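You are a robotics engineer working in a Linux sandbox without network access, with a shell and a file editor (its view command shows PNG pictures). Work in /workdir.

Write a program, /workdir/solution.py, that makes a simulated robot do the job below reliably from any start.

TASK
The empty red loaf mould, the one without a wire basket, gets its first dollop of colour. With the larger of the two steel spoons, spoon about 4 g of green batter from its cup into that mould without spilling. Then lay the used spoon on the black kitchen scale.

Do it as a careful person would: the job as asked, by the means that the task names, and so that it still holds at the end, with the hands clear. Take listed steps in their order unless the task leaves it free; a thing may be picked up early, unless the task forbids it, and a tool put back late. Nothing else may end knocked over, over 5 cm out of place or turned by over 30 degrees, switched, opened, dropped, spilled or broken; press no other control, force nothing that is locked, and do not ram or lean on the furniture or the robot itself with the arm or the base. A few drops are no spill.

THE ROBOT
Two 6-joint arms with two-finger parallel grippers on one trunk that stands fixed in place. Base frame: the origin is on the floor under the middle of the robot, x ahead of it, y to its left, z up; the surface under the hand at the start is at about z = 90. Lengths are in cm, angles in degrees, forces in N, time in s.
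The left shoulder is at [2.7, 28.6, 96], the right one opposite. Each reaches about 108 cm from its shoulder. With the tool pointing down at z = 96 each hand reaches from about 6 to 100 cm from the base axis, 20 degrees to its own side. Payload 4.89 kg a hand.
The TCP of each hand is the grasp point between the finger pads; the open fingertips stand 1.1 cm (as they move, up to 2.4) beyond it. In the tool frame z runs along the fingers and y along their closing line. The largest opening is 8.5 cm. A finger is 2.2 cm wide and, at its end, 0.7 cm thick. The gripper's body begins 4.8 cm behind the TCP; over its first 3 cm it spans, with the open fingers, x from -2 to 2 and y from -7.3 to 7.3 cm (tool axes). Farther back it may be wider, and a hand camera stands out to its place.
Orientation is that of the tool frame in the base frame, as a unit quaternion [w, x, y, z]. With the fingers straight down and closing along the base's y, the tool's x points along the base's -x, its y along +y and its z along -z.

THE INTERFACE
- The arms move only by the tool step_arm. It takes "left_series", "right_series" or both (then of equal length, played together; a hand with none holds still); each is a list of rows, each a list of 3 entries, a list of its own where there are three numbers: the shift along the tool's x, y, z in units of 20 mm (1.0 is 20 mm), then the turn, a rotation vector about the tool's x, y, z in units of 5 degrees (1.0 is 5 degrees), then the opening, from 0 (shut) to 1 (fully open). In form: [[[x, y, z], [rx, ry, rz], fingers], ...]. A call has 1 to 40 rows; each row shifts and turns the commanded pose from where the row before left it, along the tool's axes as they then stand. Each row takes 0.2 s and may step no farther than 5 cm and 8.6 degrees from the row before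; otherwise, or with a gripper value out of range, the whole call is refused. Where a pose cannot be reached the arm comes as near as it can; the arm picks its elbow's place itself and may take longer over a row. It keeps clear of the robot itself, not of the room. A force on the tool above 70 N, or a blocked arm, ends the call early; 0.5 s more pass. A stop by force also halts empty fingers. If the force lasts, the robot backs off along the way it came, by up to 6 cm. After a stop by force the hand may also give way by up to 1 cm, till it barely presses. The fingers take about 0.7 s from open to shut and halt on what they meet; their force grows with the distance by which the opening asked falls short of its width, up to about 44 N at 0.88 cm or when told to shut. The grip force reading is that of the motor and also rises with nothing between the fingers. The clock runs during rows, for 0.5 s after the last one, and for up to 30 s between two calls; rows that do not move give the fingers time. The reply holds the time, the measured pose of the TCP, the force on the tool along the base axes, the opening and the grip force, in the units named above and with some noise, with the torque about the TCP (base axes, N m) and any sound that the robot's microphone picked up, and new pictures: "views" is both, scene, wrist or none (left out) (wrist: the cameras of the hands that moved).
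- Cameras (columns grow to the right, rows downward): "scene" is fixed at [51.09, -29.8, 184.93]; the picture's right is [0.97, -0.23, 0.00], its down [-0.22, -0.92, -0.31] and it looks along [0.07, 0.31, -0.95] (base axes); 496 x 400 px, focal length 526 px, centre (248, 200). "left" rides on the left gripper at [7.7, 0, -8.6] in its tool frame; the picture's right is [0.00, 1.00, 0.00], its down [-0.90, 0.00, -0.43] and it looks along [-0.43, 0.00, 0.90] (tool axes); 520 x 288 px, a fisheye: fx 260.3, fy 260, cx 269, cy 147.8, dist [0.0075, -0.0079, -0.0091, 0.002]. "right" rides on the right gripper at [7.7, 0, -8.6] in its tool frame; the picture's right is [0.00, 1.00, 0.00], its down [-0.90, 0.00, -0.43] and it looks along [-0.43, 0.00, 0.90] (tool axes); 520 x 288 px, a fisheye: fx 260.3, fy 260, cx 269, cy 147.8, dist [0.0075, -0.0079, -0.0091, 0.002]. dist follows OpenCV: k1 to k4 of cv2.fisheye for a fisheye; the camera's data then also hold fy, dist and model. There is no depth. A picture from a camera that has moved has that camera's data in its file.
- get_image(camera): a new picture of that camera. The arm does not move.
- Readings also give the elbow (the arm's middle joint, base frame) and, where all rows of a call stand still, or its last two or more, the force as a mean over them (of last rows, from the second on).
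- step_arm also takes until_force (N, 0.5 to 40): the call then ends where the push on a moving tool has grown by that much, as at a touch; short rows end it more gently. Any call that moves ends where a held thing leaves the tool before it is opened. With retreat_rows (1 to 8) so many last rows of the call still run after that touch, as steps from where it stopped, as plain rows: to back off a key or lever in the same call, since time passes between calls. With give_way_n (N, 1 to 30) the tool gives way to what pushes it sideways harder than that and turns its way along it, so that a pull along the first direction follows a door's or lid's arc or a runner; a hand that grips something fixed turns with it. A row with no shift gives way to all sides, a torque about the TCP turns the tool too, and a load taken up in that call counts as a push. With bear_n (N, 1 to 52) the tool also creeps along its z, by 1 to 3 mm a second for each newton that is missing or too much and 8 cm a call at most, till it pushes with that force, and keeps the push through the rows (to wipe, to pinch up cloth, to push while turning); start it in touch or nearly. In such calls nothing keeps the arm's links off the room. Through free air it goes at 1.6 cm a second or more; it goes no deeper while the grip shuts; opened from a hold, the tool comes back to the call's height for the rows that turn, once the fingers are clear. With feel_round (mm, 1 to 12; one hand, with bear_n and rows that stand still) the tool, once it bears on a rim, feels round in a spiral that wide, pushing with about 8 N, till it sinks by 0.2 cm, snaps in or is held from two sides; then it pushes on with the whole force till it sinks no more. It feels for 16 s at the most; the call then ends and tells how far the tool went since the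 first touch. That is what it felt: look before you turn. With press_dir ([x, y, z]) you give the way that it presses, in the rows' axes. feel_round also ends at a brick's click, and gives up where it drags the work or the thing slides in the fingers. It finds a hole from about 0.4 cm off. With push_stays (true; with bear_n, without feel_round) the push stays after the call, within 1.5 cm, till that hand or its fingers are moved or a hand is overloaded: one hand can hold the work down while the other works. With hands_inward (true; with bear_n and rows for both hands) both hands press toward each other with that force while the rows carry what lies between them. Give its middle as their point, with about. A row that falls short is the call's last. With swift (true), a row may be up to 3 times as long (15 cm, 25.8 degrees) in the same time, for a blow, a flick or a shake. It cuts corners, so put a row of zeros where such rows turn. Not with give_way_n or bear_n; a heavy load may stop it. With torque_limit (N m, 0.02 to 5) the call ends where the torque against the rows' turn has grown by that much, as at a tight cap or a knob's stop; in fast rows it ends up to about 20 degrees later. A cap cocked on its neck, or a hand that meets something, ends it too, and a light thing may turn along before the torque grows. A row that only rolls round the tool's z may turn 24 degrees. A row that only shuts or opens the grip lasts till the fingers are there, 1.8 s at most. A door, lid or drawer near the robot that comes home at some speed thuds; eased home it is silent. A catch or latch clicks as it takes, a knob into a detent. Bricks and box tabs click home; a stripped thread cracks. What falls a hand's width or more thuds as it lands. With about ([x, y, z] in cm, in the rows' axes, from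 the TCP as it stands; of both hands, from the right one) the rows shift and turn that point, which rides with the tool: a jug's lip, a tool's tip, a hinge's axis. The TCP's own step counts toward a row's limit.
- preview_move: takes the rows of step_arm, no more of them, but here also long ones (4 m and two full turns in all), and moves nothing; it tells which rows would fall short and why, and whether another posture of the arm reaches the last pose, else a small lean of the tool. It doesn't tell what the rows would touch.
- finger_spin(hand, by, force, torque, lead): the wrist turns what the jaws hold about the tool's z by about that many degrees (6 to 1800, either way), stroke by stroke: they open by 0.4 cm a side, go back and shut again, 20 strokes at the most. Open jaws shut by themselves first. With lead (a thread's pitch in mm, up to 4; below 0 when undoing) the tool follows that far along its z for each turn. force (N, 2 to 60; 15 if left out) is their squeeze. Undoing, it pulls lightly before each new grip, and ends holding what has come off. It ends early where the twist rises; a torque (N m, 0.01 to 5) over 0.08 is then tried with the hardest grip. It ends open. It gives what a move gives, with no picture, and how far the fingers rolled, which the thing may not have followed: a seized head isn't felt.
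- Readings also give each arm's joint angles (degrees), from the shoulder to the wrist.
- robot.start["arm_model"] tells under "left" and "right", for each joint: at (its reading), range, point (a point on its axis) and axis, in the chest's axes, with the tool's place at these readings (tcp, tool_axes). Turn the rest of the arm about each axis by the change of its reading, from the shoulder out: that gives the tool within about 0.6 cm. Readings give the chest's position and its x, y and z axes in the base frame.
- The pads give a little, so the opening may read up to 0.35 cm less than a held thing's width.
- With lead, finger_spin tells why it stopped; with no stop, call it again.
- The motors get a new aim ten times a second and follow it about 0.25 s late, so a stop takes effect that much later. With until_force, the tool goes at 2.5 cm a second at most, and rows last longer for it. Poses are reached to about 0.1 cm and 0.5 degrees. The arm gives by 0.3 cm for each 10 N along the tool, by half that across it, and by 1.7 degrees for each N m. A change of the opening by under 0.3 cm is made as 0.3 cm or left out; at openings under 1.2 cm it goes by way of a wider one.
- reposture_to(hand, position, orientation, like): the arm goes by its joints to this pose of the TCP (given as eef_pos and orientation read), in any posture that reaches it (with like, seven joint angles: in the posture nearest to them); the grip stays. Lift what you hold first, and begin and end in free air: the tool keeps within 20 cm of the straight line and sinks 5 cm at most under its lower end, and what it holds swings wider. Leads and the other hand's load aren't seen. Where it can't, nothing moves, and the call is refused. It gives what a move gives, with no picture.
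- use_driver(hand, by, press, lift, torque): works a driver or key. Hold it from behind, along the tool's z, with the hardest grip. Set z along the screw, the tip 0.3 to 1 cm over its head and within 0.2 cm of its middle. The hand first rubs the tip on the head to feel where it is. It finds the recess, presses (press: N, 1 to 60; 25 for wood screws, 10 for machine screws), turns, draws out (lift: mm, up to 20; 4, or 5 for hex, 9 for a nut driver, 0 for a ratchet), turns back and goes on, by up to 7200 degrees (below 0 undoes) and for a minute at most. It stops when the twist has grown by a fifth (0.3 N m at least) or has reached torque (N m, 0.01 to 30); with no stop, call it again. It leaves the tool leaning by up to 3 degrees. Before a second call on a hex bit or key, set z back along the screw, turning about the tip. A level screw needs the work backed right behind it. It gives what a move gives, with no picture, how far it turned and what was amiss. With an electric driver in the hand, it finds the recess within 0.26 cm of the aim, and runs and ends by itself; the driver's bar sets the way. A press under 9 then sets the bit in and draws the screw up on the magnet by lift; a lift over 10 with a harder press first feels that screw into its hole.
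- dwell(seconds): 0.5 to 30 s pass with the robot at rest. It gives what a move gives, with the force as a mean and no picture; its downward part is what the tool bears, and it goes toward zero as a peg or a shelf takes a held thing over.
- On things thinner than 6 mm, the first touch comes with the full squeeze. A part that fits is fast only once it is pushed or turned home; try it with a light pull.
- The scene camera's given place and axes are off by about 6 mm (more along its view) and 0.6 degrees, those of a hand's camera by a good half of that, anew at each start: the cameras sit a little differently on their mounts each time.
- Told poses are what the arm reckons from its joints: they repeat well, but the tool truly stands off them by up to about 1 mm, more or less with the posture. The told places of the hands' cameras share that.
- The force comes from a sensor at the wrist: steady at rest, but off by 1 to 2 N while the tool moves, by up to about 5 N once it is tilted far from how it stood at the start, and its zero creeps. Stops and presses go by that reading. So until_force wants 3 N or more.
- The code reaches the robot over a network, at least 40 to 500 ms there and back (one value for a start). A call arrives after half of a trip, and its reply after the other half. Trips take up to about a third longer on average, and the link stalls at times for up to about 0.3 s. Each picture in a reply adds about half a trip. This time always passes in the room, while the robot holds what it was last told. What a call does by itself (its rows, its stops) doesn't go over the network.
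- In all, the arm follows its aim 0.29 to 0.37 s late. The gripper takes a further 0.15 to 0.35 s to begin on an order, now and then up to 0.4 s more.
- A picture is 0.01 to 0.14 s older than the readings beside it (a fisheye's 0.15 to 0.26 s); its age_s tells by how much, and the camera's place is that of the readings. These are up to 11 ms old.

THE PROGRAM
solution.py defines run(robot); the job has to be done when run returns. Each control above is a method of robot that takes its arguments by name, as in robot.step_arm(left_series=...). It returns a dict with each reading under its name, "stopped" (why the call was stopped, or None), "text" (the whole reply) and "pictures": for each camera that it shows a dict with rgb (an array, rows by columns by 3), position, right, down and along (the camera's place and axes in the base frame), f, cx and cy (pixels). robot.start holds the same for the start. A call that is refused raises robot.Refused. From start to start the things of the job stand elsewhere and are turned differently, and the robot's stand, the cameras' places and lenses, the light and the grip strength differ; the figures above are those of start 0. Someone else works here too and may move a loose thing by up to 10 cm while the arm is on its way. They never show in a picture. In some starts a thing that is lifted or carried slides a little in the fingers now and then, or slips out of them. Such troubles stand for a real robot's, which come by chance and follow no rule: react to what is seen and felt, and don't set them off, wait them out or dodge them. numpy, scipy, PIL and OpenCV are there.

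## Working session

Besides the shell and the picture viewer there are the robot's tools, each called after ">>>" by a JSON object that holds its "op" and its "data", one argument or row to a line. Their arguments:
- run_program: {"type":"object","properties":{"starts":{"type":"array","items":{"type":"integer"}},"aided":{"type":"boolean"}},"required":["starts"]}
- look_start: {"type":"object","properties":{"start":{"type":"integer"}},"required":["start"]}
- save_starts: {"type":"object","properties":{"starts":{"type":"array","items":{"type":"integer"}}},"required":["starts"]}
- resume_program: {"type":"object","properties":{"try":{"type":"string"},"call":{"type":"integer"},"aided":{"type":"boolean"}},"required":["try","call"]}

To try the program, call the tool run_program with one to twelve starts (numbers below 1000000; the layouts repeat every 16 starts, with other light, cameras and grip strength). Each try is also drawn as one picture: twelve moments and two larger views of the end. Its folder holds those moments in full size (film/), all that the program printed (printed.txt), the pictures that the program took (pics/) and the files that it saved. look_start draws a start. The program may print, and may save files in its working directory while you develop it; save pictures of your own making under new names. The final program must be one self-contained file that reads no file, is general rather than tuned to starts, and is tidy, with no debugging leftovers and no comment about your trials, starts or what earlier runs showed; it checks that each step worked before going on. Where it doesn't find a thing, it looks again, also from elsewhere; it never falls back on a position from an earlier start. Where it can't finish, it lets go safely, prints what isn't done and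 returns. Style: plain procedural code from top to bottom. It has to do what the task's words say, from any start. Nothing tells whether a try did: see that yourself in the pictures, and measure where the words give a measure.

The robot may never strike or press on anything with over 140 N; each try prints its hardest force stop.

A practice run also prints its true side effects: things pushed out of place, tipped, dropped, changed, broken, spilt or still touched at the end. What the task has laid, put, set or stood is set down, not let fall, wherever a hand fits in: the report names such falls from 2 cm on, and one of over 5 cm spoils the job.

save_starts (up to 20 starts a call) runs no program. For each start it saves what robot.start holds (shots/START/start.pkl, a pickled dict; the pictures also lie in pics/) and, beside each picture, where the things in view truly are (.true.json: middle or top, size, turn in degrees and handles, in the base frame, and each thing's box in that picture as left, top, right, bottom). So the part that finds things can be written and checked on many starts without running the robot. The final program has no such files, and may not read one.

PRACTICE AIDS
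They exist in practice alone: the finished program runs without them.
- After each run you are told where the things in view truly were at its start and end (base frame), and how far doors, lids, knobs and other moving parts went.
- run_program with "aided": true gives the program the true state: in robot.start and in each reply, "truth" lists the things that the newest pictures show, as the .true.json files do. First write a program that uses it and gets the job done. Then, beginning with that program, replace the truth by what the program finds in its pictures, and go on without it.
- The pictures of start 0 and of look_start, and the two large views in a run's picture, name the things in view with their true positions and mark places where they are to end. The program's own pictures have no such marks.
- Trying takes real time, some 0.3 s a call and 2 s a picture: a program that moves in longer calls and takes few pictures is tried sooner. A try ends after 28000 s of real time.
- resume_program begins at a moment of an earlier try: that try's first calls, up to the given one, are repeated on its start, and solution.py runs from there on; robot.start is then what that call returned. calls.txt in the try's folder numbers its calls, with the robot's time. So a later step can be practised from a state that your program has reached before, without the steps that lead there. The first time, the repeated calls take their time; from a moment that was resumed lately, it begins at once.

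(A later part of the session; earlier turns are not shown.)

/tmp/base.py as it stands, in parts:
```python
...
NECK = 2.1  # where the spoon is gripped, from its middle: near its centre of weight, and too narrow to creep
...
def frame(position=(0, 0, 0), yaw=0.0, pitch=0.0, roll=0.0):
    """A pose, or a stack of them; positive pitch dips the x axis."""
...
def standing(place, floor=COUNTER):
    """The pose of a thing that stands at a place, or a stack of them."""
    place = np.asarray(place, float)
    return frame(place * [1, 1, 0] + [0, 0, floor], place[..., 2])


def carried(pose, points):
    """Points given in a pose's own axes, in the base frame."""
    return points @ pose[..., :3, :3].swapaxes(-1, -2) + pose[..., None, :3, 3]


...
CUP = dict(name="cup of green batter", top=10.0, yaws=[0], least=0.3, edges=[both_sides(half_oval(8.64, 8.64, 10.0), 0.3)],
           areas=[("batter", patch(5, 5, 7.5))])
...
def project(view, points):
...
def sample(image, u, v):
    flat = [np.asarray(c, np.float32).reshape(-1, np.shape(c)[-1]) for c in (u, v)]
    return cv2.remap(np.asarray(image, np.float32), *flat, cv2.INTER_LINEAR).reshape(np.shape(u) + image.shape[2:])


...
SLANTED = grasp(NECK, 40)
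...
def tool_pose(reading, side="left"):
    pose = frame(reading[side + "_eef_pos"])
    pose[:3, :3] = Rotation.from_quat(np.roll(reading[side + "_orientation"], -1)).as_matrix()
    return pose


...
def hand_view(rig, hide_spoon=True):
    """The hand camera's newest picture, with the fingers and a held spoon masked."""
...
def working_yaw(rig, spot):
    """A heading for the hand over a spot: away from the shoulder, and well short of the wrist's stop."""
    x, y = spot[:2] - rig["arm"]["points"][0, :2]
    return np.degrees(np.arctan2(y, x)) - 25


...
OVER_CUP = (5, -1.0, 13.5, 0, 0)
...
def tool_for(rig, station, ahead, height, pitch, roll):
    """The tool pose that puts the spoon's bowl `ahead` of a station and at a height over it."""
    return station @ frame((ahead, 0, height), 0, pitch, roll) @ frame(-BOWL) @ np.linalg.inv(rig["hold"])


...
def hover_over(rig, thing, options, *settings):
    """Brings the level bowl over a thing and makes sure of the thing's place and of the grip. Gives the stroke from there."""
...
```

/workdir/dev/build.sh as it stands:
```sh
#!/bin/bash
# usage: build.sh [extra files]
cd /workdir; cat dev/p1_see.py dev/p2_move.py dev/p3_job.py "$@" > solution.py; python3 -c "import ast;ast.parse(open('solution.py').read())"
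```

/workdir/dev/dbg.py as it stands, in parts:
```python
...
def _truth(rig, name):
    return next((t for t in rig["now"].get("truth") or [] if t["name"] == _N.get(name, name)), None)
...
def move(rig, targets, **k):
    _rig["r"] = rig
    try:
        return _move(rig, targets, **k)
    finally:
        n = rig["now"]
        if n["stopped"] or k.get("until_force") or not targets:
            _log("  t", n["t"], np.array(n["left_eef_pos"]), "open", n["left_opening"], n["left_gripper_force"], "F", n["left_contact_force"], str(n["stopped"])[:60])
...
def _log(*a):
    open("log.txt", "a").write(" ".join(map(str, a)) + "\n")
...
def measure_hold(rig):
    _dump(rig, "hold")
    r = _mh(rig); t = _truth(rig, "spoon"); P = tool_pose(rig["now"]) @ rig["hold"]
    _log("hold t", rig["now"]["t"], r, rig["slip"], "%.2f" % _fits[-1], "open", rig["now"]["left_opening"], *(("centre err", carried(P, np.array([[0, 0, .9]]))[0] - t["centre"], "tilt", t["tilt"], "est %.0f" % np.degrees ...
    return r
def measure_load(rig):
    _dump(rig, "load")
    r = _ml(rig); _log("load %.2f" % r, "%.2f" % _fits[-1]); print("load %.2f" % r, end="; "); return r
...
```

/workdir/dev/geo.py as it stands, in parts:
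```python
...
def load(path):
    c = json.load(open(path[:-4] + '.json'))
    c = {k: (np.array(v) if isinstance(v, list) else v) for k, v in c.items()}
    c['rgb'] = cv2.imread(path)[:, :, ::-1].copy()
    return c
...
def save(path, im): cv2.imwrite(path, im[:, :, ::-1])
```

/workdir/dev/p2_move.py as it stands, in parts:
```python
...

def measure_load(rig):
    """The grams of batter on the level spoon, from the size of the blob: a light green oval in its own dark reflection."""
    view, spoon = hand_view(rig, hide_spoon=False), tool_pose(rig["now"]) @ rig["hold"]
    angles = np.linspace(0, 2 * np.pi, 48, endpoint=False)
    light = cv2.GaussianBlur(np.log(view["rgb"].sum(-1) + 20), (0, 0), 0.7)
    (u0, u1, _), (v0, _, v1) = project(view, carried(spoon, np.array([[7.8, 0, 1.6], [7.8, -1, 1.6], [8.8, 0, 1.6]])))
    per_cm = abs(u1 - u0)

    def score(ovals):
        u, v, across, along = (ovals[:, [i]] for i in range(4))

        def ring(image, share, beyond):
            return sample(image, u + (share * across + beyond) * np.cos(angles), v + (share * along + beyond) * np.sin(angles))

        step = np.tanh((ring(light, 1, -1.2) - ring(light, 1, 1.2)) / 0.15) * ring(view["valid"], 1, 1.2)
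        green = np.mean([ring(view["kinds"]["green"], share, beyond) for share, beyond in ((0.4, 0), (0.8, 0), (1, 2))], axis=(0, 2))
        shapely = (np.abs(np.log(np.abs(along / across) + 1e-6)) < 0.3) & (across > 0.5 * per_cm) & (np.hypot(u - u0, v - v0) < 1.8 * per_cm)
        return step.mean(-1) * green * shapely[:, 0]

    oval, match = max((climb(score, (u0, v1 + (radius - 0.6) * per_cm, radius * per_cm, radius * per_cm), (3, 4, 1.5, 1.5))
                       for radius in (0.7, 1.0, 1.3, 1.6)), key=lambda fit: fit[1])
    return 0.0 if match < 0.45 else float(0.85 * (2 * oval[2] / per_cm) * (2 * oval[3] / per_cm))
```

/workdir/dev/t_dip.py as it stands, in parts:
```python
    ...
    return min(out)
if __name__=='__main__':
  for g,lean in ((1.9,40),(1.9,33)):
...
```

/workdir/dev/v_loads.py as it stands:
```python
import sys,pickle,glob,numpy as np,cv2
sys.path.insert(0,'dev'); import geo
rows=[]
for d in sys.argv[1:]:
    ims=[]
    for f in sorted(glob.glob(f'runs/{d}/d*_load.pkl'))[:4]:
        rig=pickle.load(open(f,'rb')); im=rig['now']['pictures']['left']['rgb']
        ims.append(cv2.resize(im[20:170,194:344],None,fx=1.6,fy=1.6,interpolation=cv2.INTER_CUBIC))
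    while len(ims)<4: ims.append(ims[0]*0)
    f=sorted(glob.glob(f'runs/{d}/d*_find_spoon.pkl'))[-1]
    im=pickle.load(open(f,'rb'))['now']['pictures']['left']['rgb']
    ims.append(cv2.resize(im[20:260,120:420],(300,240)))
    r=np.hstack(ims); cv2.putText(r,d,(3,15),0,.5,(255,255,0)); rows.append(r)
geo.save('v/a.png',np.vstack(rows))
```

View /workdir/v/a.png

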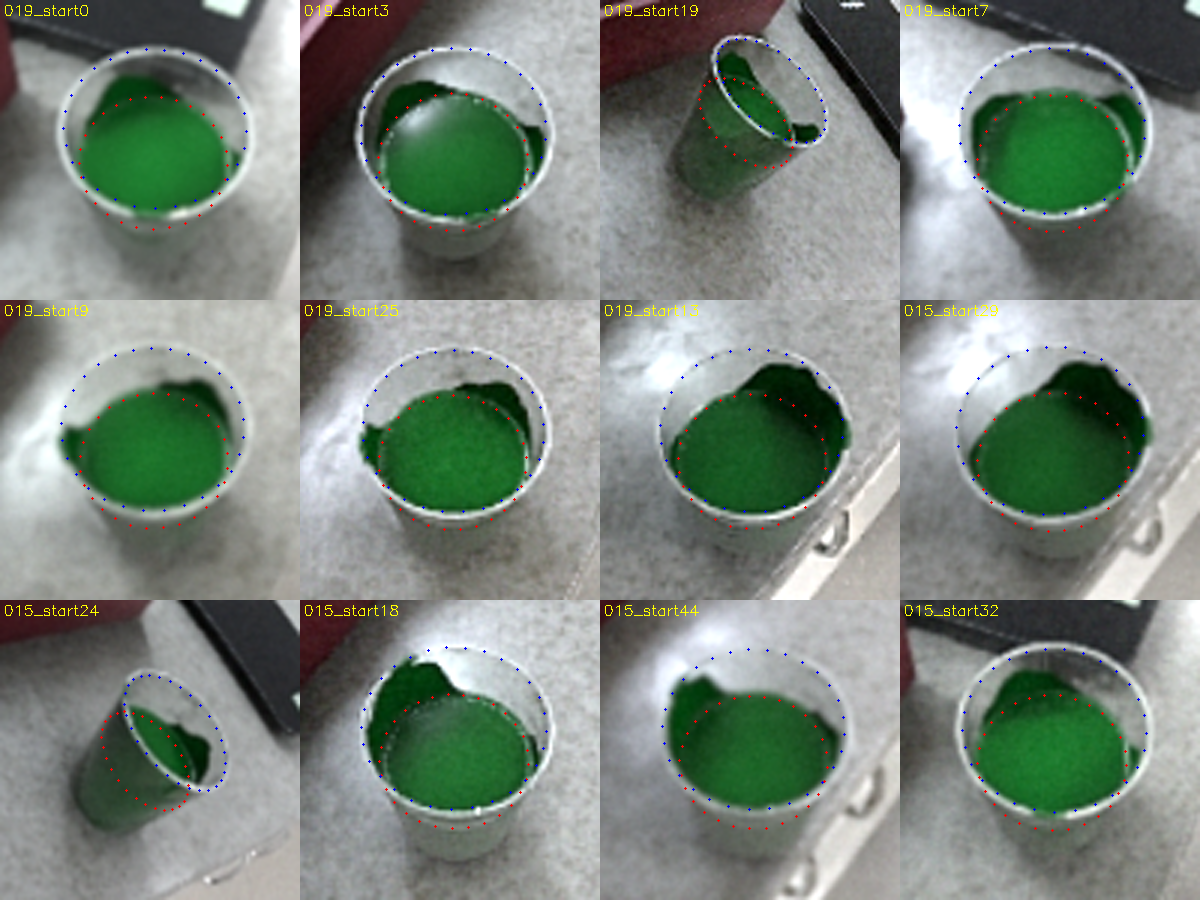

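```bash
cd /workdir; for s in 0 3 7 9 13 19 25 47; do echo "$s: $(grep -B1 'near cup' runs/019_start$s/log.txt | grep ^hold | sed 's/.*True \[\([^]]*\)\].*/\1/' | awk '{printf "dip %5.1f x %5.2f z %5.2f | ", $5,$1,$3}')"; done; ls runs/01[789]_*/d*_load.pkl | wc -l; cat dev/t_load0.py; python3 dev/v_loads.py 019_start19 019_start25 019_start47 018_start0 018_start3
```

```text
0: dip   0.0 x -0.02 z -0.07 | dip   2.7 x  0.29 z -0.14 | dip   1.0 x  0.03 z -0.06 | dip   5.3 x  0.00 z  0.01 | 
3: dip  -2.9 x -0.20 z -0.07 | dip  -1.2 x -0.12 z -0.06 | dip  -0.9 x -0.15 z  0.09 | dip  -0.3 x -0.09 z -0.00 | 
7: dip  -0.9 x -0.04 z  0.03 | dip  -0.4 x -0.15 z  0.11 | dip   0.1 x -0.14 z  0.13 | dip  -3.3 x -0.17 z -0.03 | 
9: dip  -6.2 x -0.60 z  0.06 | dip  -2.5 x -0.27 z  0.18 | dip   0.8 x -0.12 z  0.31 | dip  -3.2 x -0.39 z  0.09 | 
13: dip  -2.4 x -0.21 z  0.05 | dip  -1.4 x -0.13 z  0.08 | dip  -0.4 x -0.04 z  0.07 | dip  -1.5 x -0.18 z  0.07 | 
19: dip  -2.5 x -0.12 z -0.14 | dip  -0.9 x  0.00 z -0.06 | dip  -1.3 x -0.04 z -0.11 | dip  -0.8 x -0.05 z -0.06 | 
25: dip  -2.6 x -0.23 z  0.01 | dip  -0.7 x -0.12 z  0.09 | dip  -0.4 x -0.10 z  0.03 | dip  -0.1 x -0.18 z  0.32 | 
47: dip  -0.2 x -0.06 z -0.02 | dip  -1.9 x  0.02 z -0.34 | dip   2.8 x  0.08 z -0.09 | dip   1.7 x  0.01 z -0.08 | 
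69
import sys, pickle, glob, time
sys.path.insert(0,'dev'); import geo
src=open('/tmp/base.py').read().replace("    return 0.0 if match < 0.45","    global LAST; LAST=(oval,match,per_cm)\n    return 0.0 if match < 0.45")
exec(src)
np.set_printoptions(precision=2, suppress=True, linewidth=200)
out=[]
def rig_of(f):
    if f.endswith('pkl'): return pickle.load(open(f,'rb'))
    c=geo.load(f); y=c['right']; z=0.902*c['along']-0.4318*c['down']; z/=np.linalg.norm(z); R=np.column_stack([np.cross(y,z),y,z])
    now={'left_eef_pos':c['position']-R@CAMERA_AT,'left_orientation':np.roll(Rotation.from_matrix(R).as_quat(),1),'left_opening':1.0,'pictures':{'left':c}}
    rig=dict(now=now,camera_shift=np.array([.72,.46,-.72]),hold=np.linalg.inv(grasp(-3,35)),slip=np.array([0,0,0,0,-5.,0])); return rig
for f in sys.argv[1:]:
    rig=rig_of(f); t0=time.time()
    g=measure_load(rig); o,m,pc=LAST; v=hand_view(rig,False)
    im=cv2.resize(np.clip(v['rgb'][:110,215:320]*1.3,0,255).astype(np.uint8),None,fx=2.1,fy=2.1,interpolation=cv2.INTER_CUBIC)
    for a in np.linspace(0,6.28,24): cv2.circle(im,(int((o[0]+o[2]*np.cos(a)-214.5)*2.1),int((o[1]+o[3]*np.sin(a)+.5)*2.1)),1,(255,0,0),-1)
    cv2.putText(im,'%.1fg m%.2f %.2fx%.2f'%(g,m,2*o[2]/pc,2*o[3]/pc),(3,222),0,.5,(255,255,0)); cv2.putText(im,f[5:].replace('pics/','').replace('_start','/')[:16],(3,204),0,.5,(255,255,0))
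    out.append(im)
out+=[out[0]*0]*(-len(out)%7)
geo.save('v/a.png',np.vstack([np.hstack(out[i:i+7]) for i in range(0,len(out),7)]))
```

View /workdir/v/a.png

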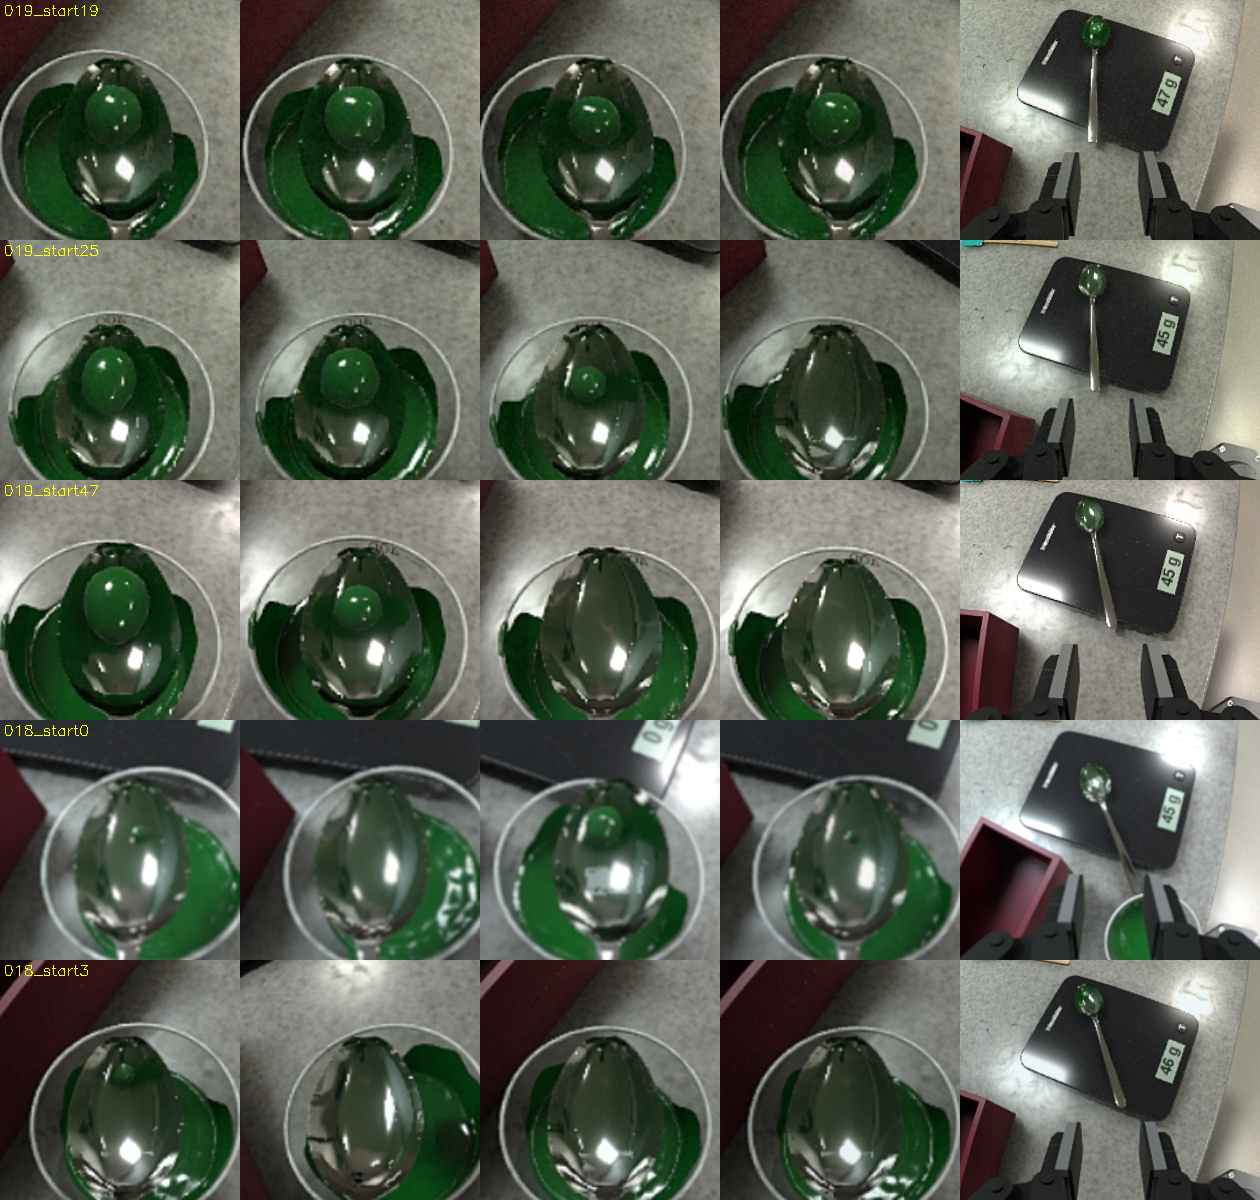

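```bash
cd /workdir; cat > dev/x6.py <<'E'

ENTER=[(7, -0.3, 12.0, 45, 0), (3, 0.4, 8.8, 55, 0), (6, 0.4, 8.8, 55, 0)]
def K(*keys): return [(n,a,h,p,0) for n,a,h,p in keys]
TAIL=K((1,0.9,8.4,35),(1,-0.3,9.3,26),(2,-0.7,11.5,15))
EXP=[
 K((2,1.0,6.8,52),(2,1.0,5.6,47),(2,1.0,5.6,47),(1,1.0,6.6,42),(1,1.0,7.6,38))+TAIL,   # A
 K((2,1.0,6.8,52),(2,1.0,5.6,47),(2,1.0,5.6,47),(1,1.0,6.8,47),(1,1.0,8.0,47))+TAIL,   # const 47
 K((2,1.0,6.8,53),(2,1.0,5.6,53),(2,1.0,5.6,53),(1,1.0,6.2,46),(1,1.0,7.4,39))+TAIL,   # steep then quick
 K((2,1.0,7.2,48),(2,1.0,6.6,42),(3,1.0,6.6,42),(1,1.0,7.6,38))+TAIL,                  # shallow
 K((2,1.0,7.6,46),(2,1.0,7.2,39),(3,1.0,7.2,39),(1,1.0,7.8,37))+TAIL,                  # very shallow
 K((2,1.0,6.8,52),(2,1.0,5.6,47),(2,1.0,5.6,47),(4,1.0,6.6,42),(4,1.0,7.6,38))+TAIL,   # A slow
 K((2,1.0,6.8,53),(2,1.1,5.0,50),(2,1.1,5.0,50),(1,1.0,6.2,44),(1,1.0,7.4,39))+TAIL,   # deep
 K((2,1.0,6.8,52),(2,1.0,5.6,47),(2,1.0,5.6,47),(1,1.0,6.6,42),(1,1.0,7.6,38))+K((1,0.9,8.4,35),(1,-0.3,9.6,33),(2,-0.7,11.5,33),(10,-0.7,11.5,33)),
]
def scoop(rig):
    hover_over(rig, CUP, ways_at_cup, False, 20)
    cup = rig["places"][CUP["name"]]
    st = standing([*cup[:2], working_yaw(rig, cup) - 10])
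    neck = frame((NECK - 1, 0, 1.5), pitch=-10)
    roll = rig["slip"][5]
    for keys in EXP:
        rig["hold"] = np.linalg.inv(SLANTED) @ neck @ frame(roll=roll) @ np.linalg.inv(neck)
        move(rig, [tool_for(rig, st, -0.5, 13.5, 45, 0)], look=True)
        t = _truth(rig, "spoon"); c = _truth(rig, "cup of green batter"); P = tool_pose(rig["now"]) @ rig["hold"]
        print("tilt", t and t["tilt"], "cup", c and c["centre"][:2], "| ", end="")
        _log("true", t, c, P[:3, 3])
        if c: st[:2, 3] = c["centre"][:2]
        ks = np.array([(0, -0.5, 13.5, 45, 0), (1, *ENTER[0][1:]), *ENTER[1:], *keys, OVER_CUP])
        steps = [np.linspace(last[1:], key[1:], int(key[0]) + 1)[1:] for last, key in zip(ks, ks[1:])]
        move(rig, [tool_for(rig, st, *v) for v in np.vstack(steps)], look=True)
        measure_hold(rig); measure_load(rig)
def pour(rig):
    rig["tipped"] = rig["served"] = True
E
dev/build.sh dev/dbg.py dev/x6.py; timeout 500 python3 dev/mock.py 3 13 2>&1 | tail -20
```

```text
3 t 124 calls 34 worst (np.float64(0.2), 77) unreach 0 end [  0.8   1.2 -50. ] ['tilt None cup None | ', 'load 0.00', 'tilt None cup None | ', 'tilt None cup None | ', 'tilt None cup None | ', 'tilt None cup None | ', 'tilt None cup None | ', 'tilt None cup None | ', 'tilt None cup None | '] The batter
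13 t 125 calls 34 worst (np.float64(0.2), 77) unreach 0 end [  1.    1.3 -60. ] ['tilt None cup None | ', 'tilt None cup None | ', 'tilt None cup None | ', 'tilt None cup None | ', 'tilt None cup None | ', 'tilt None cup None | ', 'tilt None cup None | ', 'tilt None cup None | '] The batter
```

>>> {"op": "run_program", "data": {
  "starts": [3,13,19,25],
  "aided": true
}}

```text
start 3: the program ran to its end; ended at 146 s after 40 calls; force stops 0; side effects: spilled 3 ml or g; something was spilt; picture: runs/020_start3/film.png
truly, at the start (base frame, cm): spoon middle [79.5, 56.4, 90.9], turned -36.0 degrees; cup of green batter middle [72.0, 10.0, 95.0], turned 122.0 degrees; empty loaf mould middle [86.5, 8.5, 94.7], turned -83.0 degrees; kitchen scale pan top [76.8, -22.0, 91.8], turned -90.0 degrees; kitchen scale tare button middle [66.4, -27.5, 91.9], slid to -0.0 (shut 0.0, open 0.2); kitchen scale middle [75.0, -22.0, 90.9], turned -90.0 degrees; pink spatula spoon middle [91.2, 35.8, 90.4], turned -47.0 degrees
truly, at the end (base frame, cm): spoon middle [76.0, -20.7, 92.7], turned -50.0 degrees; cup of green batter middle [71.9, 10.1, 95.0], turned 126.0 degrees; empty loaf mould middle [86.5, 8.5, 94.7], turned -83.0 degrees; kitchen scale pan top [76.8, -22.0, 91.8], turned -90.0 degrees; kitchen scale middle [75.0, -22.0, 90.9], turned -90.0 degrees; kitchen scale tare button middle [66.4, -27.5, 91.9], slid to -0.0 (shut 0.0, open 0.2); wire basket middle [106.4, 10.2, 95.7], turned -79.0 degrees; rainbow soap loaf middle [106.5, 10.0, 95.2]; lid middle [65.0, -90.5, 110.6], turned -110.0 degrees; loaf mould middle [106.5, 10.0, 95.3], turned -79.0 degrees
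truly, parts that move: kitchen scale tare button slides from 0 (shut) to 2 (open) mm: -0 at the start, -0 to -0 on the way, -0 at the end; top left drawer unit drawer slides from 0 (shut) to 475 (open) mm: 0 at the start, 0 to 0 on the way, 0 at the end; dial turns from 0 (shut) to 355 (open) degrees: 0 at the start, 0 to 0 on the way, 0 at the end; second left drawer unit drawer slides from 0 (shut) to 475 (open) mm: 0 at the start, 0 to 0 on the way, 0 at the end
tilt 45 cup [72.0, 10.0] | load 8.66; tilt 45 cup [71.9, 10.1] | load 6.64; tilt 45 cup [71.9, 10.1] | load 6.05; tilt 45 cup [71.8, 10.2] | load 5.24; tilt 45 cup [71.7, 10.3] | load 3.99; tilt 45 cup [71.6, 10.4] | load 2.96; tilt 45 cup [72.1, 9.8] | load 10.11; tilt 45 cup [72.0, 10.0] | load 1.39; The batter is in the mould and the spoon lies on the scale.

start 13: the program ran to its end; ended at 151 s after 40 calls; force stops 0; side effects: none; picture: runs/020_start13/film.png
truly, at the start (base frame, cm): spoon middle [72.0, 46.1, 90.9], turned -38.0 degrees; cup of green batter middle [66.1, 12.1, 95.0], turned -167.0 degrees; empty loaf mould middle [90.0, 10.0, 94.7], turned -90.0 degrees; kitchen scale pan top [81.8, -22.0, 91.8], turned -90.0 degrees; kitchen scale tare button middle [71.4, -27.5, 91.9], slid to -0.0 (shut 0.0, open 0.2); kitchen scale middle [80.0, -22.0, 90.9], turned -90.0 degrees
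truly, at the end (base frame, cm): spoon middle [81.0, -20.8, 92.7], turned -49.0 degrees; cup of green batter middle [65.9, 13.3, 95.0], turned -163.0 degrees; empty loaf mould middle [90.0, 10.0, 94.7], turned -90.0 degrees; kitchen scale pan top [81.8, -22.0, 91.8], turned -90.0 degrees; kitchen scale middle [80.0, -22.0, 90.9], turned -90.0 degrees; kitchen scale tare button middle [71.4, -27.5, 91.9], slid to -0.0 (shut 0.0, open 0.2)
truly, parts that move: kitchen scale tare button slides from 0 (shut) to 2 (open) mm: -0 at the start, -0 to -0 on the way, -0 at the end; top left drawer unit drawer slides from 0 (shut) to 475 (open) mm: 0 at the start, 0 to 0 on the way, 0 at the end
tilt 45 cup [66.1, 12.1] | load 8.00; tilt 45 cup [66.0, 12.4] | load 7.52; tilt 45 cup [66.0, 12.4] | load 6.69; tilt 45 cup [65.8, 12.7] | load 7.04; tilt 45 cup [65.7, 13.0] | load 3.03; tilt 45 cup [66.2, 12.4] | load 8.63; tilt 45 cup [66.1, 12.7] | load 7.82; tilt 45 cup [66.0, 13.1] | load 0.00; The batter is in the mould and the spoon lies on the scale.

start 19: the program ran to its end; ended at 159 s after 42 calls; force stops 0; side effects: spilled 3 ml or g; something was spilt; picture: runs/020_start19/film.png
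truly, at the start (base frame, cm): spoon middle [79.5, 56.4, 90.9], turned -36.0 degrees; cup of green batter middle [72.0, 10.0, 95.0], turned 122.0 degrees; empty loaf mould middle [86.5, 8.5, 94.7], turned -83.0 degrees; kitchen scale pan top [76.8, -22.0, 91.8], turned -90.0 degrees; kitchen scale tare button middle [66.4, -27.5, 91.9], slid to -0.0 (shut 0.0, open 0.2); kitchen scale middle [75.0, -22.0, 90.9], turned -90.0 degrees
truly, at the end (base frame, cm): spoon middle [76.4, -20.6, 92.7], turned -70.0 degrees; cup of green batter middle [71.9, 10.4, 95.0], turned 123.0 degrees; empty loaf mould middle [86.5, 8.5, 94.7], turned -83.0 degrees; kitchen scale pan top [76.8, -22.0, 91.8], turned -90.0 degrees; kitchen scale middle [75.0, -22.0, 90.9], turned -90.0 degrees; kitchen scale tare button middle [66.4, -27.5, 91.9], slid to -0.0 (shut 0.0, open 0.2); wire basket middle [106.4, 10.2, 95.7], turned -79.0 degrees; rainbow soap loaf middle [106.5, 10.0, 95.2]
truly, parts that move: kitchen scale tare button slides from 0 (shut) to 2 (open) mm: -0 at the start, -0 to -0 on the way, -0 at the end; top left drawer unit drawer slides from 0 (shut) to 475 (open) mm: 0 at the start, 0 to 0 on the way, 0 at the end; dial turns from 0 (shut) to 355 (open) degrees: 0 at the start, 0 to 0 on the way, 0 at the end; second left drawer unit drawer slides from 0 (shut) to 475 (open) mm: 0 at the start, 0 to 0 on the way, 0 at the end
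tilt 45 cup [72.0, 10.0] | load 7.92; tilt 45 cup [72.0, 10.1] | load 8.00; tilt 45 cup [72.0, 10.1] | load 7.72; tilt 45 cup [72.0, 10.2] | load 6.00; tilt 45 cup [71.9, 10.4] | load 3.98; tilt 45 cup [72.0, 9.8] | load 8.21; tilt 45 cup [72.0, 10.0] | load 6.83; tilt 45 cup [71.9, 10.2] | load 4.17; The batter is in the mould and the spoon lies on the scale.

start 25: the program ran to its end; ended at 173 s after 46 calls; force stops 0; side effects: something was spilt; picture: runs/020_start25/film.png
truly, at the start (base frame, cm): spoon middle [69.1, 53.1, 90.9], turned -42.0 degrees; cup of green batter middle [60.9, -0.4, 95.0], turned 20.0 degrees; empty loaf mould middle [80.0, 5.0, 94.7], turned -90.0 degrees; kitchen scale pan top [71.8, -27.0, 91.8], turned -90.0 degrees; kitchen scale tare button middle [61.4, -32.5, 91.9], slid to -0.0 (shut 0.0, open 0.2); kitchen scale middle [70.0, -27.0, 90.9], turned -90.0 degrees; pink spatula spoon middle [86.2, 30.8, 90.4], turned -47.0 degrees
truly, at the end (base frame, cm): spoon middle [71.5, -25.7, 92.7], turned -71.0 degrees; cup of green batter middle [60.8, 0.0, 95.0], turned 18.0 degrees; empty loaf mould middle [80.0, 5.0, 94.7], turned -90.0 degrees; kitchen scale pan top [71.8, -27.0, 91.8], turned -90.0 degrees; kitchen scale middle [70.0, -27.0, 90.9], turned -90.0 degrees; kitchen scale tare button middle [61.4, -32.5, 91.9], slid to -0.0 (shut 0.0, open 0.2); wire basket middle [101.4, 5.2, 95.7], turned -79.0 degrees; rainbow soap loaf middle [101.5, 5.0, 95.2]; loaf mould middle [101.5, 5.0, 95.3], turned -79.0 degrees; teal spatula spoon middle [93.0, -37.5, 90.4], turned 6.0 degrees
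truly, parts that move: kitchen scale tare button slides from 0 (shut) to 2 (open) mm: -0 at the start, -0 to -0 on the way, -0 at the end; top left drawer unit drawer slides from 0 (shut) to 475 (open) mm: 0 at the start, 0 to 0 on the way, 0 at the end; dial turns from 0 (shut) to 355 (open) degrees: 0 at the start, 0 to 0 on the way, 0 at the end; second left drawer unit drawer slides from 0 (shut) to 475 (open) mm: 0 at the start, 0 to 0 on the way, 0 at the end
Setback: the spoon is no longer where it was seen
tilt 45 cup [60.9, -0.4] | load 7.68; tilt 45 cup [60.9, -0.4] | load 7.00; tilt 45 cup [60.9, -0.4] | load 7.05; tilt 45 cup [60.9, -0.3] | load 4.07; tilt 45 cup [60.9, -0.3] | load 2.82; tilt 45 cup [60.8, -0.2] | load 6.90; tilt 46 cup [60.8, -0.1] | load 8.69; tilt 46 cup [60.8, 0.0] | load 4.03; The batter is in the mould and the spoon lies on the scale.
```

```bash
cd /workdir; cat > dev/v_loads.py <<'E'
import sys,pickle,glob,numpy as np,cv2
sys.path.insert(0,'dev'); import geo
rows=[]
for d in sys.argv[1:]:
    ims=[]
    for f in sorted(glob.glob(f'runs/{d}/d*_load.pkl'))[:8]:
        rig=pickle.load(open(f,'rb')); im=rig['now']['pictures']['left']['rgb']
        ims.append(cv2.resize(im[35:175,219:319],None,fx=1.5,fy=1.5,interpolation=cv2.INTER_CUBIC))
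    while len(ims)<8: ims.append(ims[0]*0)
    f=sorted(glob.glob(f'runs/{d}/d*_find_spoon.pkl'))[-1]
    im=pickle.load(open(f,'rb'))['now']['pictures']['left']['rgb']
    ims.append(im[15:225,170:380])
    r=np.hstack(ims); cv2.putText(r,d,(3,15),0,.5,(255,255,0)); rows.append(r)
geo.save('v/a.png',np.vstack(rows))
E
python3 dev/v_loads.py 020_start3 020_start13 020_start19 020_start25; grep -h ^hold runs/020_start13/log.txt runs/020_start3/log.txt | cut -c1-140
```

```text
hold t 45.8 True [ 0.01 -0.07  0.17  0.1  -1.5  -3.55] 0.56 open 0.64 centre err [ 0.07 -0.17  0.25] tilt 0 est 4
hold t 50.1 True [-0.05 -0.11 -0.01 -0.04 -2.99 -0.35] 0.84 open 0.64 centre err [ 0.06 -0.2  -0.02] tilt 3 est 3
hold t 59.9 True [ 0.08 -0.    0.04  0.03 -1.08 -5.38] 0.70 open 0.64 centre err [ 0.06 -0.19  0.11] tilt 0 est 5
hold t 69.8 True [ 0.12 -0.02 -0.04  0.01 -0.92 -4.38] 0.64 open 0.64 centre err [ 0.15 -0.21  0.01] tilt 0 est 4
hold t 79.9 True [ 0.08 -0.06 -0.18 -0.04  0.11  1.95] 0.73 open 0.64 centre err [ 0.1  -0.25 -0.12] tilt 0 est 2
hold t 89.8 True [ 0.13 -0.03  0.02 -0.07 -0.52 -2.89] 0.66 open 0.64 centre err [ 0.08 -0.25  0.07] tilt 0 est 3
hold t 99.6 True [ 0.04  0.02 -0.02 -0.05 -2.72 -5.95] 0.68 open 0.64 centre err [ 0.16 -0.15 -0.  ] tilt 0 est 6
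hold t 111.0 True [ 0.09 -0.06 -0.19 -0.15  1.11  0.56] 0.71 open 0.64 centre err [ 0.09 -0.23 -0.1 ] tilt 0 est 1
hold t 121.2 True [ 0.12 -0.13 -0.27 -0.2   1.85 11.42] 0.63 open 0.64 centre err [ 0.12 -0.26 -0.18] tilt 0 est 12
hold t 132.8 True [ 0.02 -0.03  0.06  0.06 -2.42 -5.04] 0.71 open 0.64 centre err [ 0.04 -0.2   0.06] tilt 0 est 5
hold t 137.4 True [-0.03 -0.05 -0.02 -0.1  -3.35 -2.47] 0.76 open 0.64 centre err [-0.01 -0.17  0.05] tilt 6 est 3
hold t 44.1 True [ 0.05  0.09  0.09 -0.14 -0.48 -1.25] 0.76 open 0.65 centre err [ 0.18 -0.09  0.03] tilt 1 est 1
hold t 48.7 True [-0.13  0.04 -0.07  0.05 -2.96 -0.16] 0.86 open 0.65 centre err [ 0.04 -0.07 -0.15] tilt 0 est 3
hold t 58.5 True [-0.02  0.09 -0.07  0.02 -1.12 -0.1 ] 0.71 open 0.65 centre err [ 0.12 -0.11 -0.2 ] tilt 1 est 1
hold t 68.3 True [-0.05  0.07  0.04  0.01 -0.3   1.57] 0.72 open 0.65 centre err [ 0.11 -0.06 -0.01] tilt 1 est 2
hold t 78.0 True [-0.02  0.09 -0.1  -0.03 -2.99 -0.09] 0.68 open 0.65 centre err [ 0.13 -0.16 -0.25] tilt 1 est 3
hold t 87.9 True [-0.    0.13 -0.01  0.03 -0.74 -4.16] 0.76 open 0.65 centre err [ 0.16 -0.14 -0.12] tilt 1 est 4
hold t 97.6 True [ 0.    0.11  0.11  0.04 -1.06 -3.43] 0.84 open 0.65 centre err [ 0.17 -0.1   0.01] tilt 1 est 3
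hold t 108.6 True [-0.01  0.13  0.15  0.08  0.06 -4.3 ] 0.66 open 0.65 centre err [ 0.11 -0.04  0.14] tilt 1 est 4
hold t 118.1 True [ 0.03  0.11 -0.01  0.14  3.2  -7.02] 0.64 open 0.65 centre err [ 0.17 -0.14 -0.01] tilt 1 est 8
hold t 129.4 True [ 0.04  0.12 -0.04 -0.13 -1.71 -0.62] 0.71 open 0.65 centre err [ 0.16 -0.15 -0.12] tilt 1 est 2
hold t 133.6 True [0.08 0.03 0.06 0.09 0.41 0.25] 0.87 open 0.65 centre err [ 0.17 -0.2   0.05] tilt 2 est 3
```

View /workdir/v/a.png

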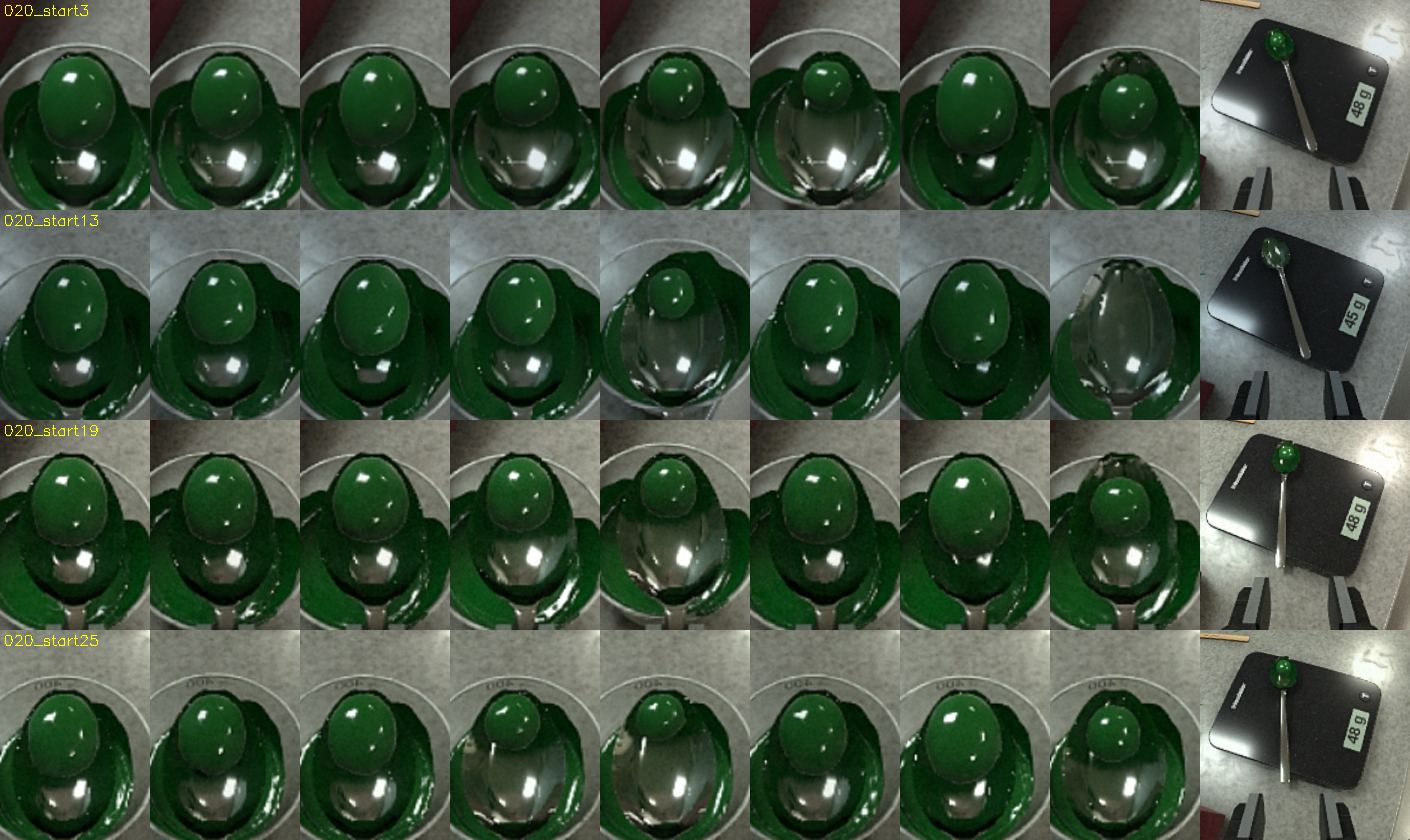

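```bash
cd /workdir; cat > dev/t_load.py <<'E'
import sys, pickle, glob, time, os
sys.path.insert(0,'dev'); import geo
from multiprocessing import Pool
src=''.join(open(f'dev/{f}.py').read() for f in ('p1_see','p2_move','p3_job'))
exec(src)
_c=climb; H=[]
def climb(*a,**k):
    r=_c(*a,**k); H.append(r); return r
def one(f):
    rig=pickle.load(open(f,'rb')); t0=time.time()
    if os.environ.get('HOLD'): measure_hold(rig)
    H.clear(); g=measure_load(rig); o,m=max(H,key=lambda r:r[1]); dt=time.time()-t0
    v=hand_view(rig,False); Z=1.6; u0,v0=224,38
    im=cv2.resize(np.clip(v['rgb'][v0:v0+92,u0:u0+90]*1.4,0,255).astype(np.uint8),None,fx=Z,fy=Z,interpolation=cv2.INTER_CUBIC)
    for a in np.linspace(0,6.28,17): cv2.circle(im,(int((o[0]+o[2]*np.cos(a)-u0+.5)*Z),int((o[1]+o[3]*np.sin(a)-v0+.5)*Z)),1,(255,0,0),-1)
    cv2.putText(im,'%.1fg m%.2f'%(g,m),(3,142),0,.45,(255,255,0)); cv2.putText(im,f[6:].replace('_start','/')[:10],(3,10),0,.35,(255,255,0))
    return im,(f,g,m,o,dt)
if __name__=='__main__':
    r=Pool(os.cpu_count()).map(one,sys.argv[1:]); out=[x[0] for x in r]
    pickle.dump([x[1] for x in r],open('/tmp/loads.pkl','wb')); print('time',max(x[1][4] for x in r))
    out+=[out[0]*0]*(-len(out)%9)
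    geo.save('v/a.png',np.vstack([np.hstack(out[i:i+9]) for i in range(0,len(out),9)]))
E
nproc; python3 dev/t_load.py runs/019_*/d*_load.pkl runs/020_*/d*_load.pkl
```

```text
2
time 0.15842509269714355
```

View /workdir/v/a.png

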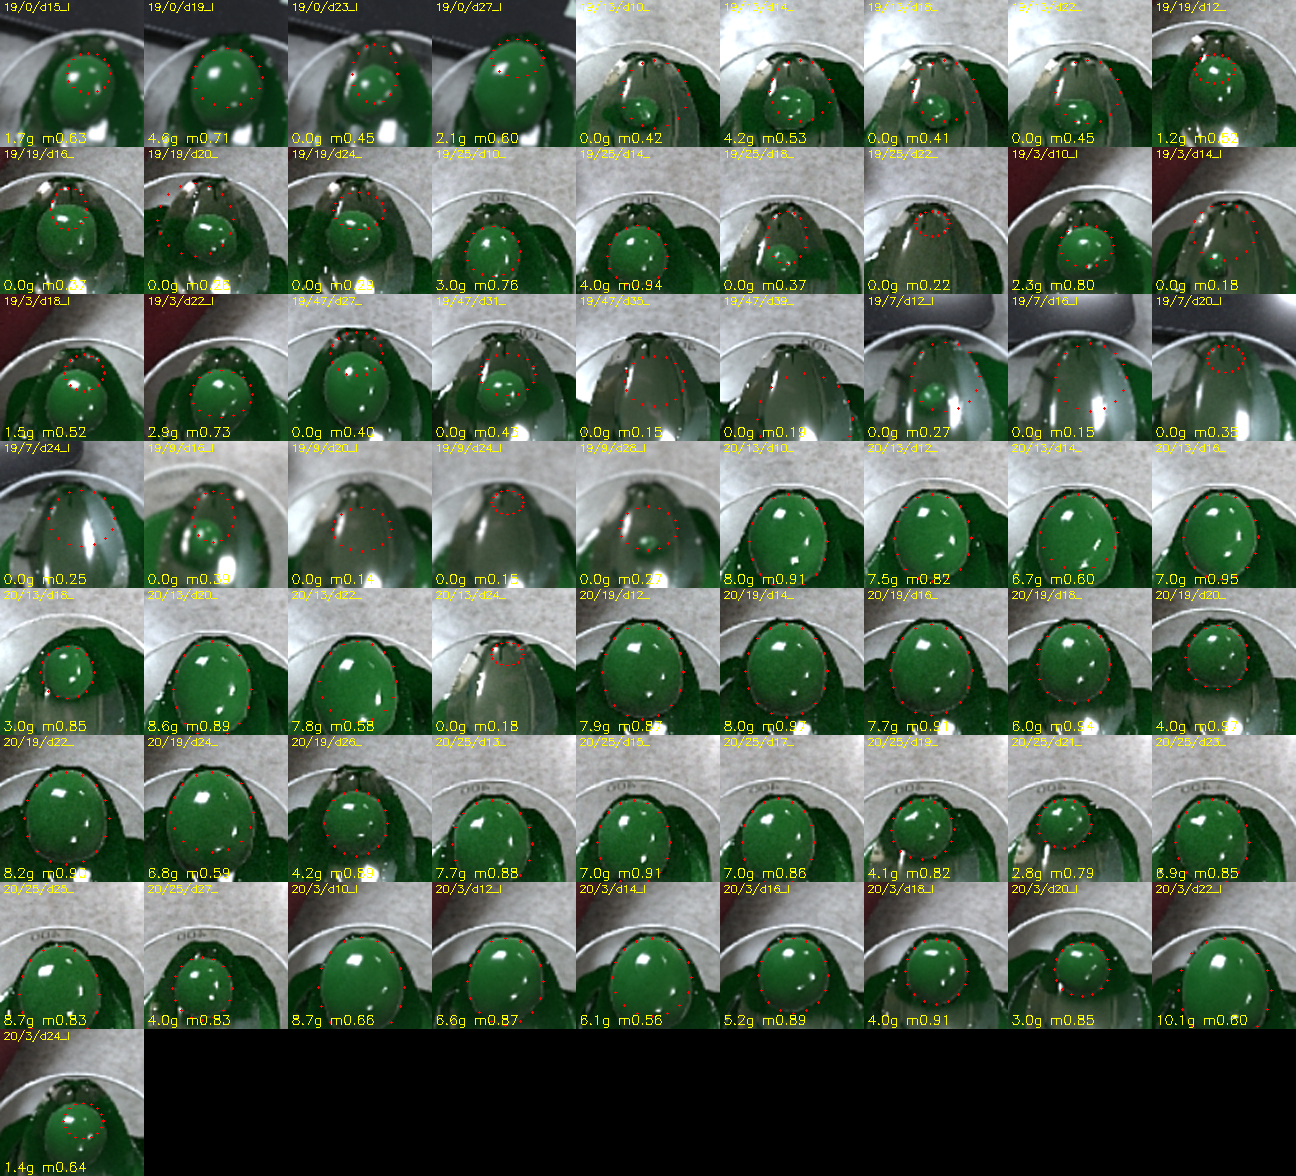

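```bash
cd /workdir; python3 - <<'E'
s=open('dev/p2_move.py').read()
i=s.index('def measure_load')
s=s[:i]+'''def measure_load(rig):
    """The grams of batter on the level spoon, from the size of the blob: a light green oval in its own dark reflection."""
    view, spoon = hand_view(rig, hide_spoon=False), tool_pose(rig["now"]) @ rig["hold"]
    angles = np.linspace(0, 2 * np.pi, 48, endpoint=False)
    light = cv2.GaussianBlur(np.log(view["rgb"].sum(-1) + 20), (0, 0), 0.7)
    (u0, u1), (v0, _) = project(view, carried(spoon, np.array([[7.3, 0, 1.6], [7.3, -1, 1.6]])))
    per_cm = abs(u1 - u0)

    def score(ovals, gap=1.2):
        u, v, across, along = (ovals[:, [i]] * per_cm for i in range(4))

        def ring(image, share, beyond):
            return sample(image, u0 + u + (share * across + beyond) * np.cos(angles), v0 + v + (share * along + beyond) * np.sin(angles))

        step = np.tanh((ring(light, 1, -gap) - ring(light, 1, gap)) / 0.15)
        green = np.mean([ring(view["kinds"]["green"], share, beyond) for share, beyond in ((0.4, 0), (0.8, 0), (1, 2))], axis=(0, 2))
        return step.mean(-1) * green * ((0.7 * across < along) & (along < 1.5 * across) & (across > 0.45 * per_cm))[:, 0]

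    grid = product(np.arange(-0.6, 0.7, 0.2), np.arange(-1.4, 1.5, 0.15), np.arange(0.5, 1.7, 0.1), (0.9, 1.05, 1.2, 1.35))
    ovals = np.array([(u, v, radius, radius * stretch) for u, v, radius, stretch in grid])
    guesses = ovals[np.argsort(-score(ovals, 2.0))[:24:4]]
    oval, match = max((climb(score, guess, (0.08, 0.08, 0.06, 0.06)) for guess in guesses), key=lambda fit: fit[1])
    return 0.0 if match < 0.55 else float(0.85 * 4 * oval[2] * oval[3])
'''
open('dev/p2_move.py','w').write(s)
t=open('dev/t_load.py').read()
t=t.replace("    v=hand_view(rig,False); Z=1.6; u0,v0=224,38","    v=hand_view(rig,False); Z=1.45; u0,v0=224,42\n    (a0,a1),(b0,_)=project(v,carried(tool_pose(rig['now'])@rig['hold'],np.array([[7.3,0,1.6],[7.3,-1,1.6]]))); oc=o; o=o*abs(a1-a0)+[a0,b0,0,0]").replace("v0+92","v0+102").replace("(f,g,m,o,dt)","(f,g,m,oc,dt)").replace("%9","%11").replace("i+9","i+11").replace("len(out),9","len(out),11")
open('dev/t_load.py','w').write(t)
E
python3 dev/t_load.py runs/019_*/d*_load.pkl runs/020_*/d*_load.pkl runs/018_start{0,3,13}/d*_load.pkl
```

```text
time 0.24321556091308594
```

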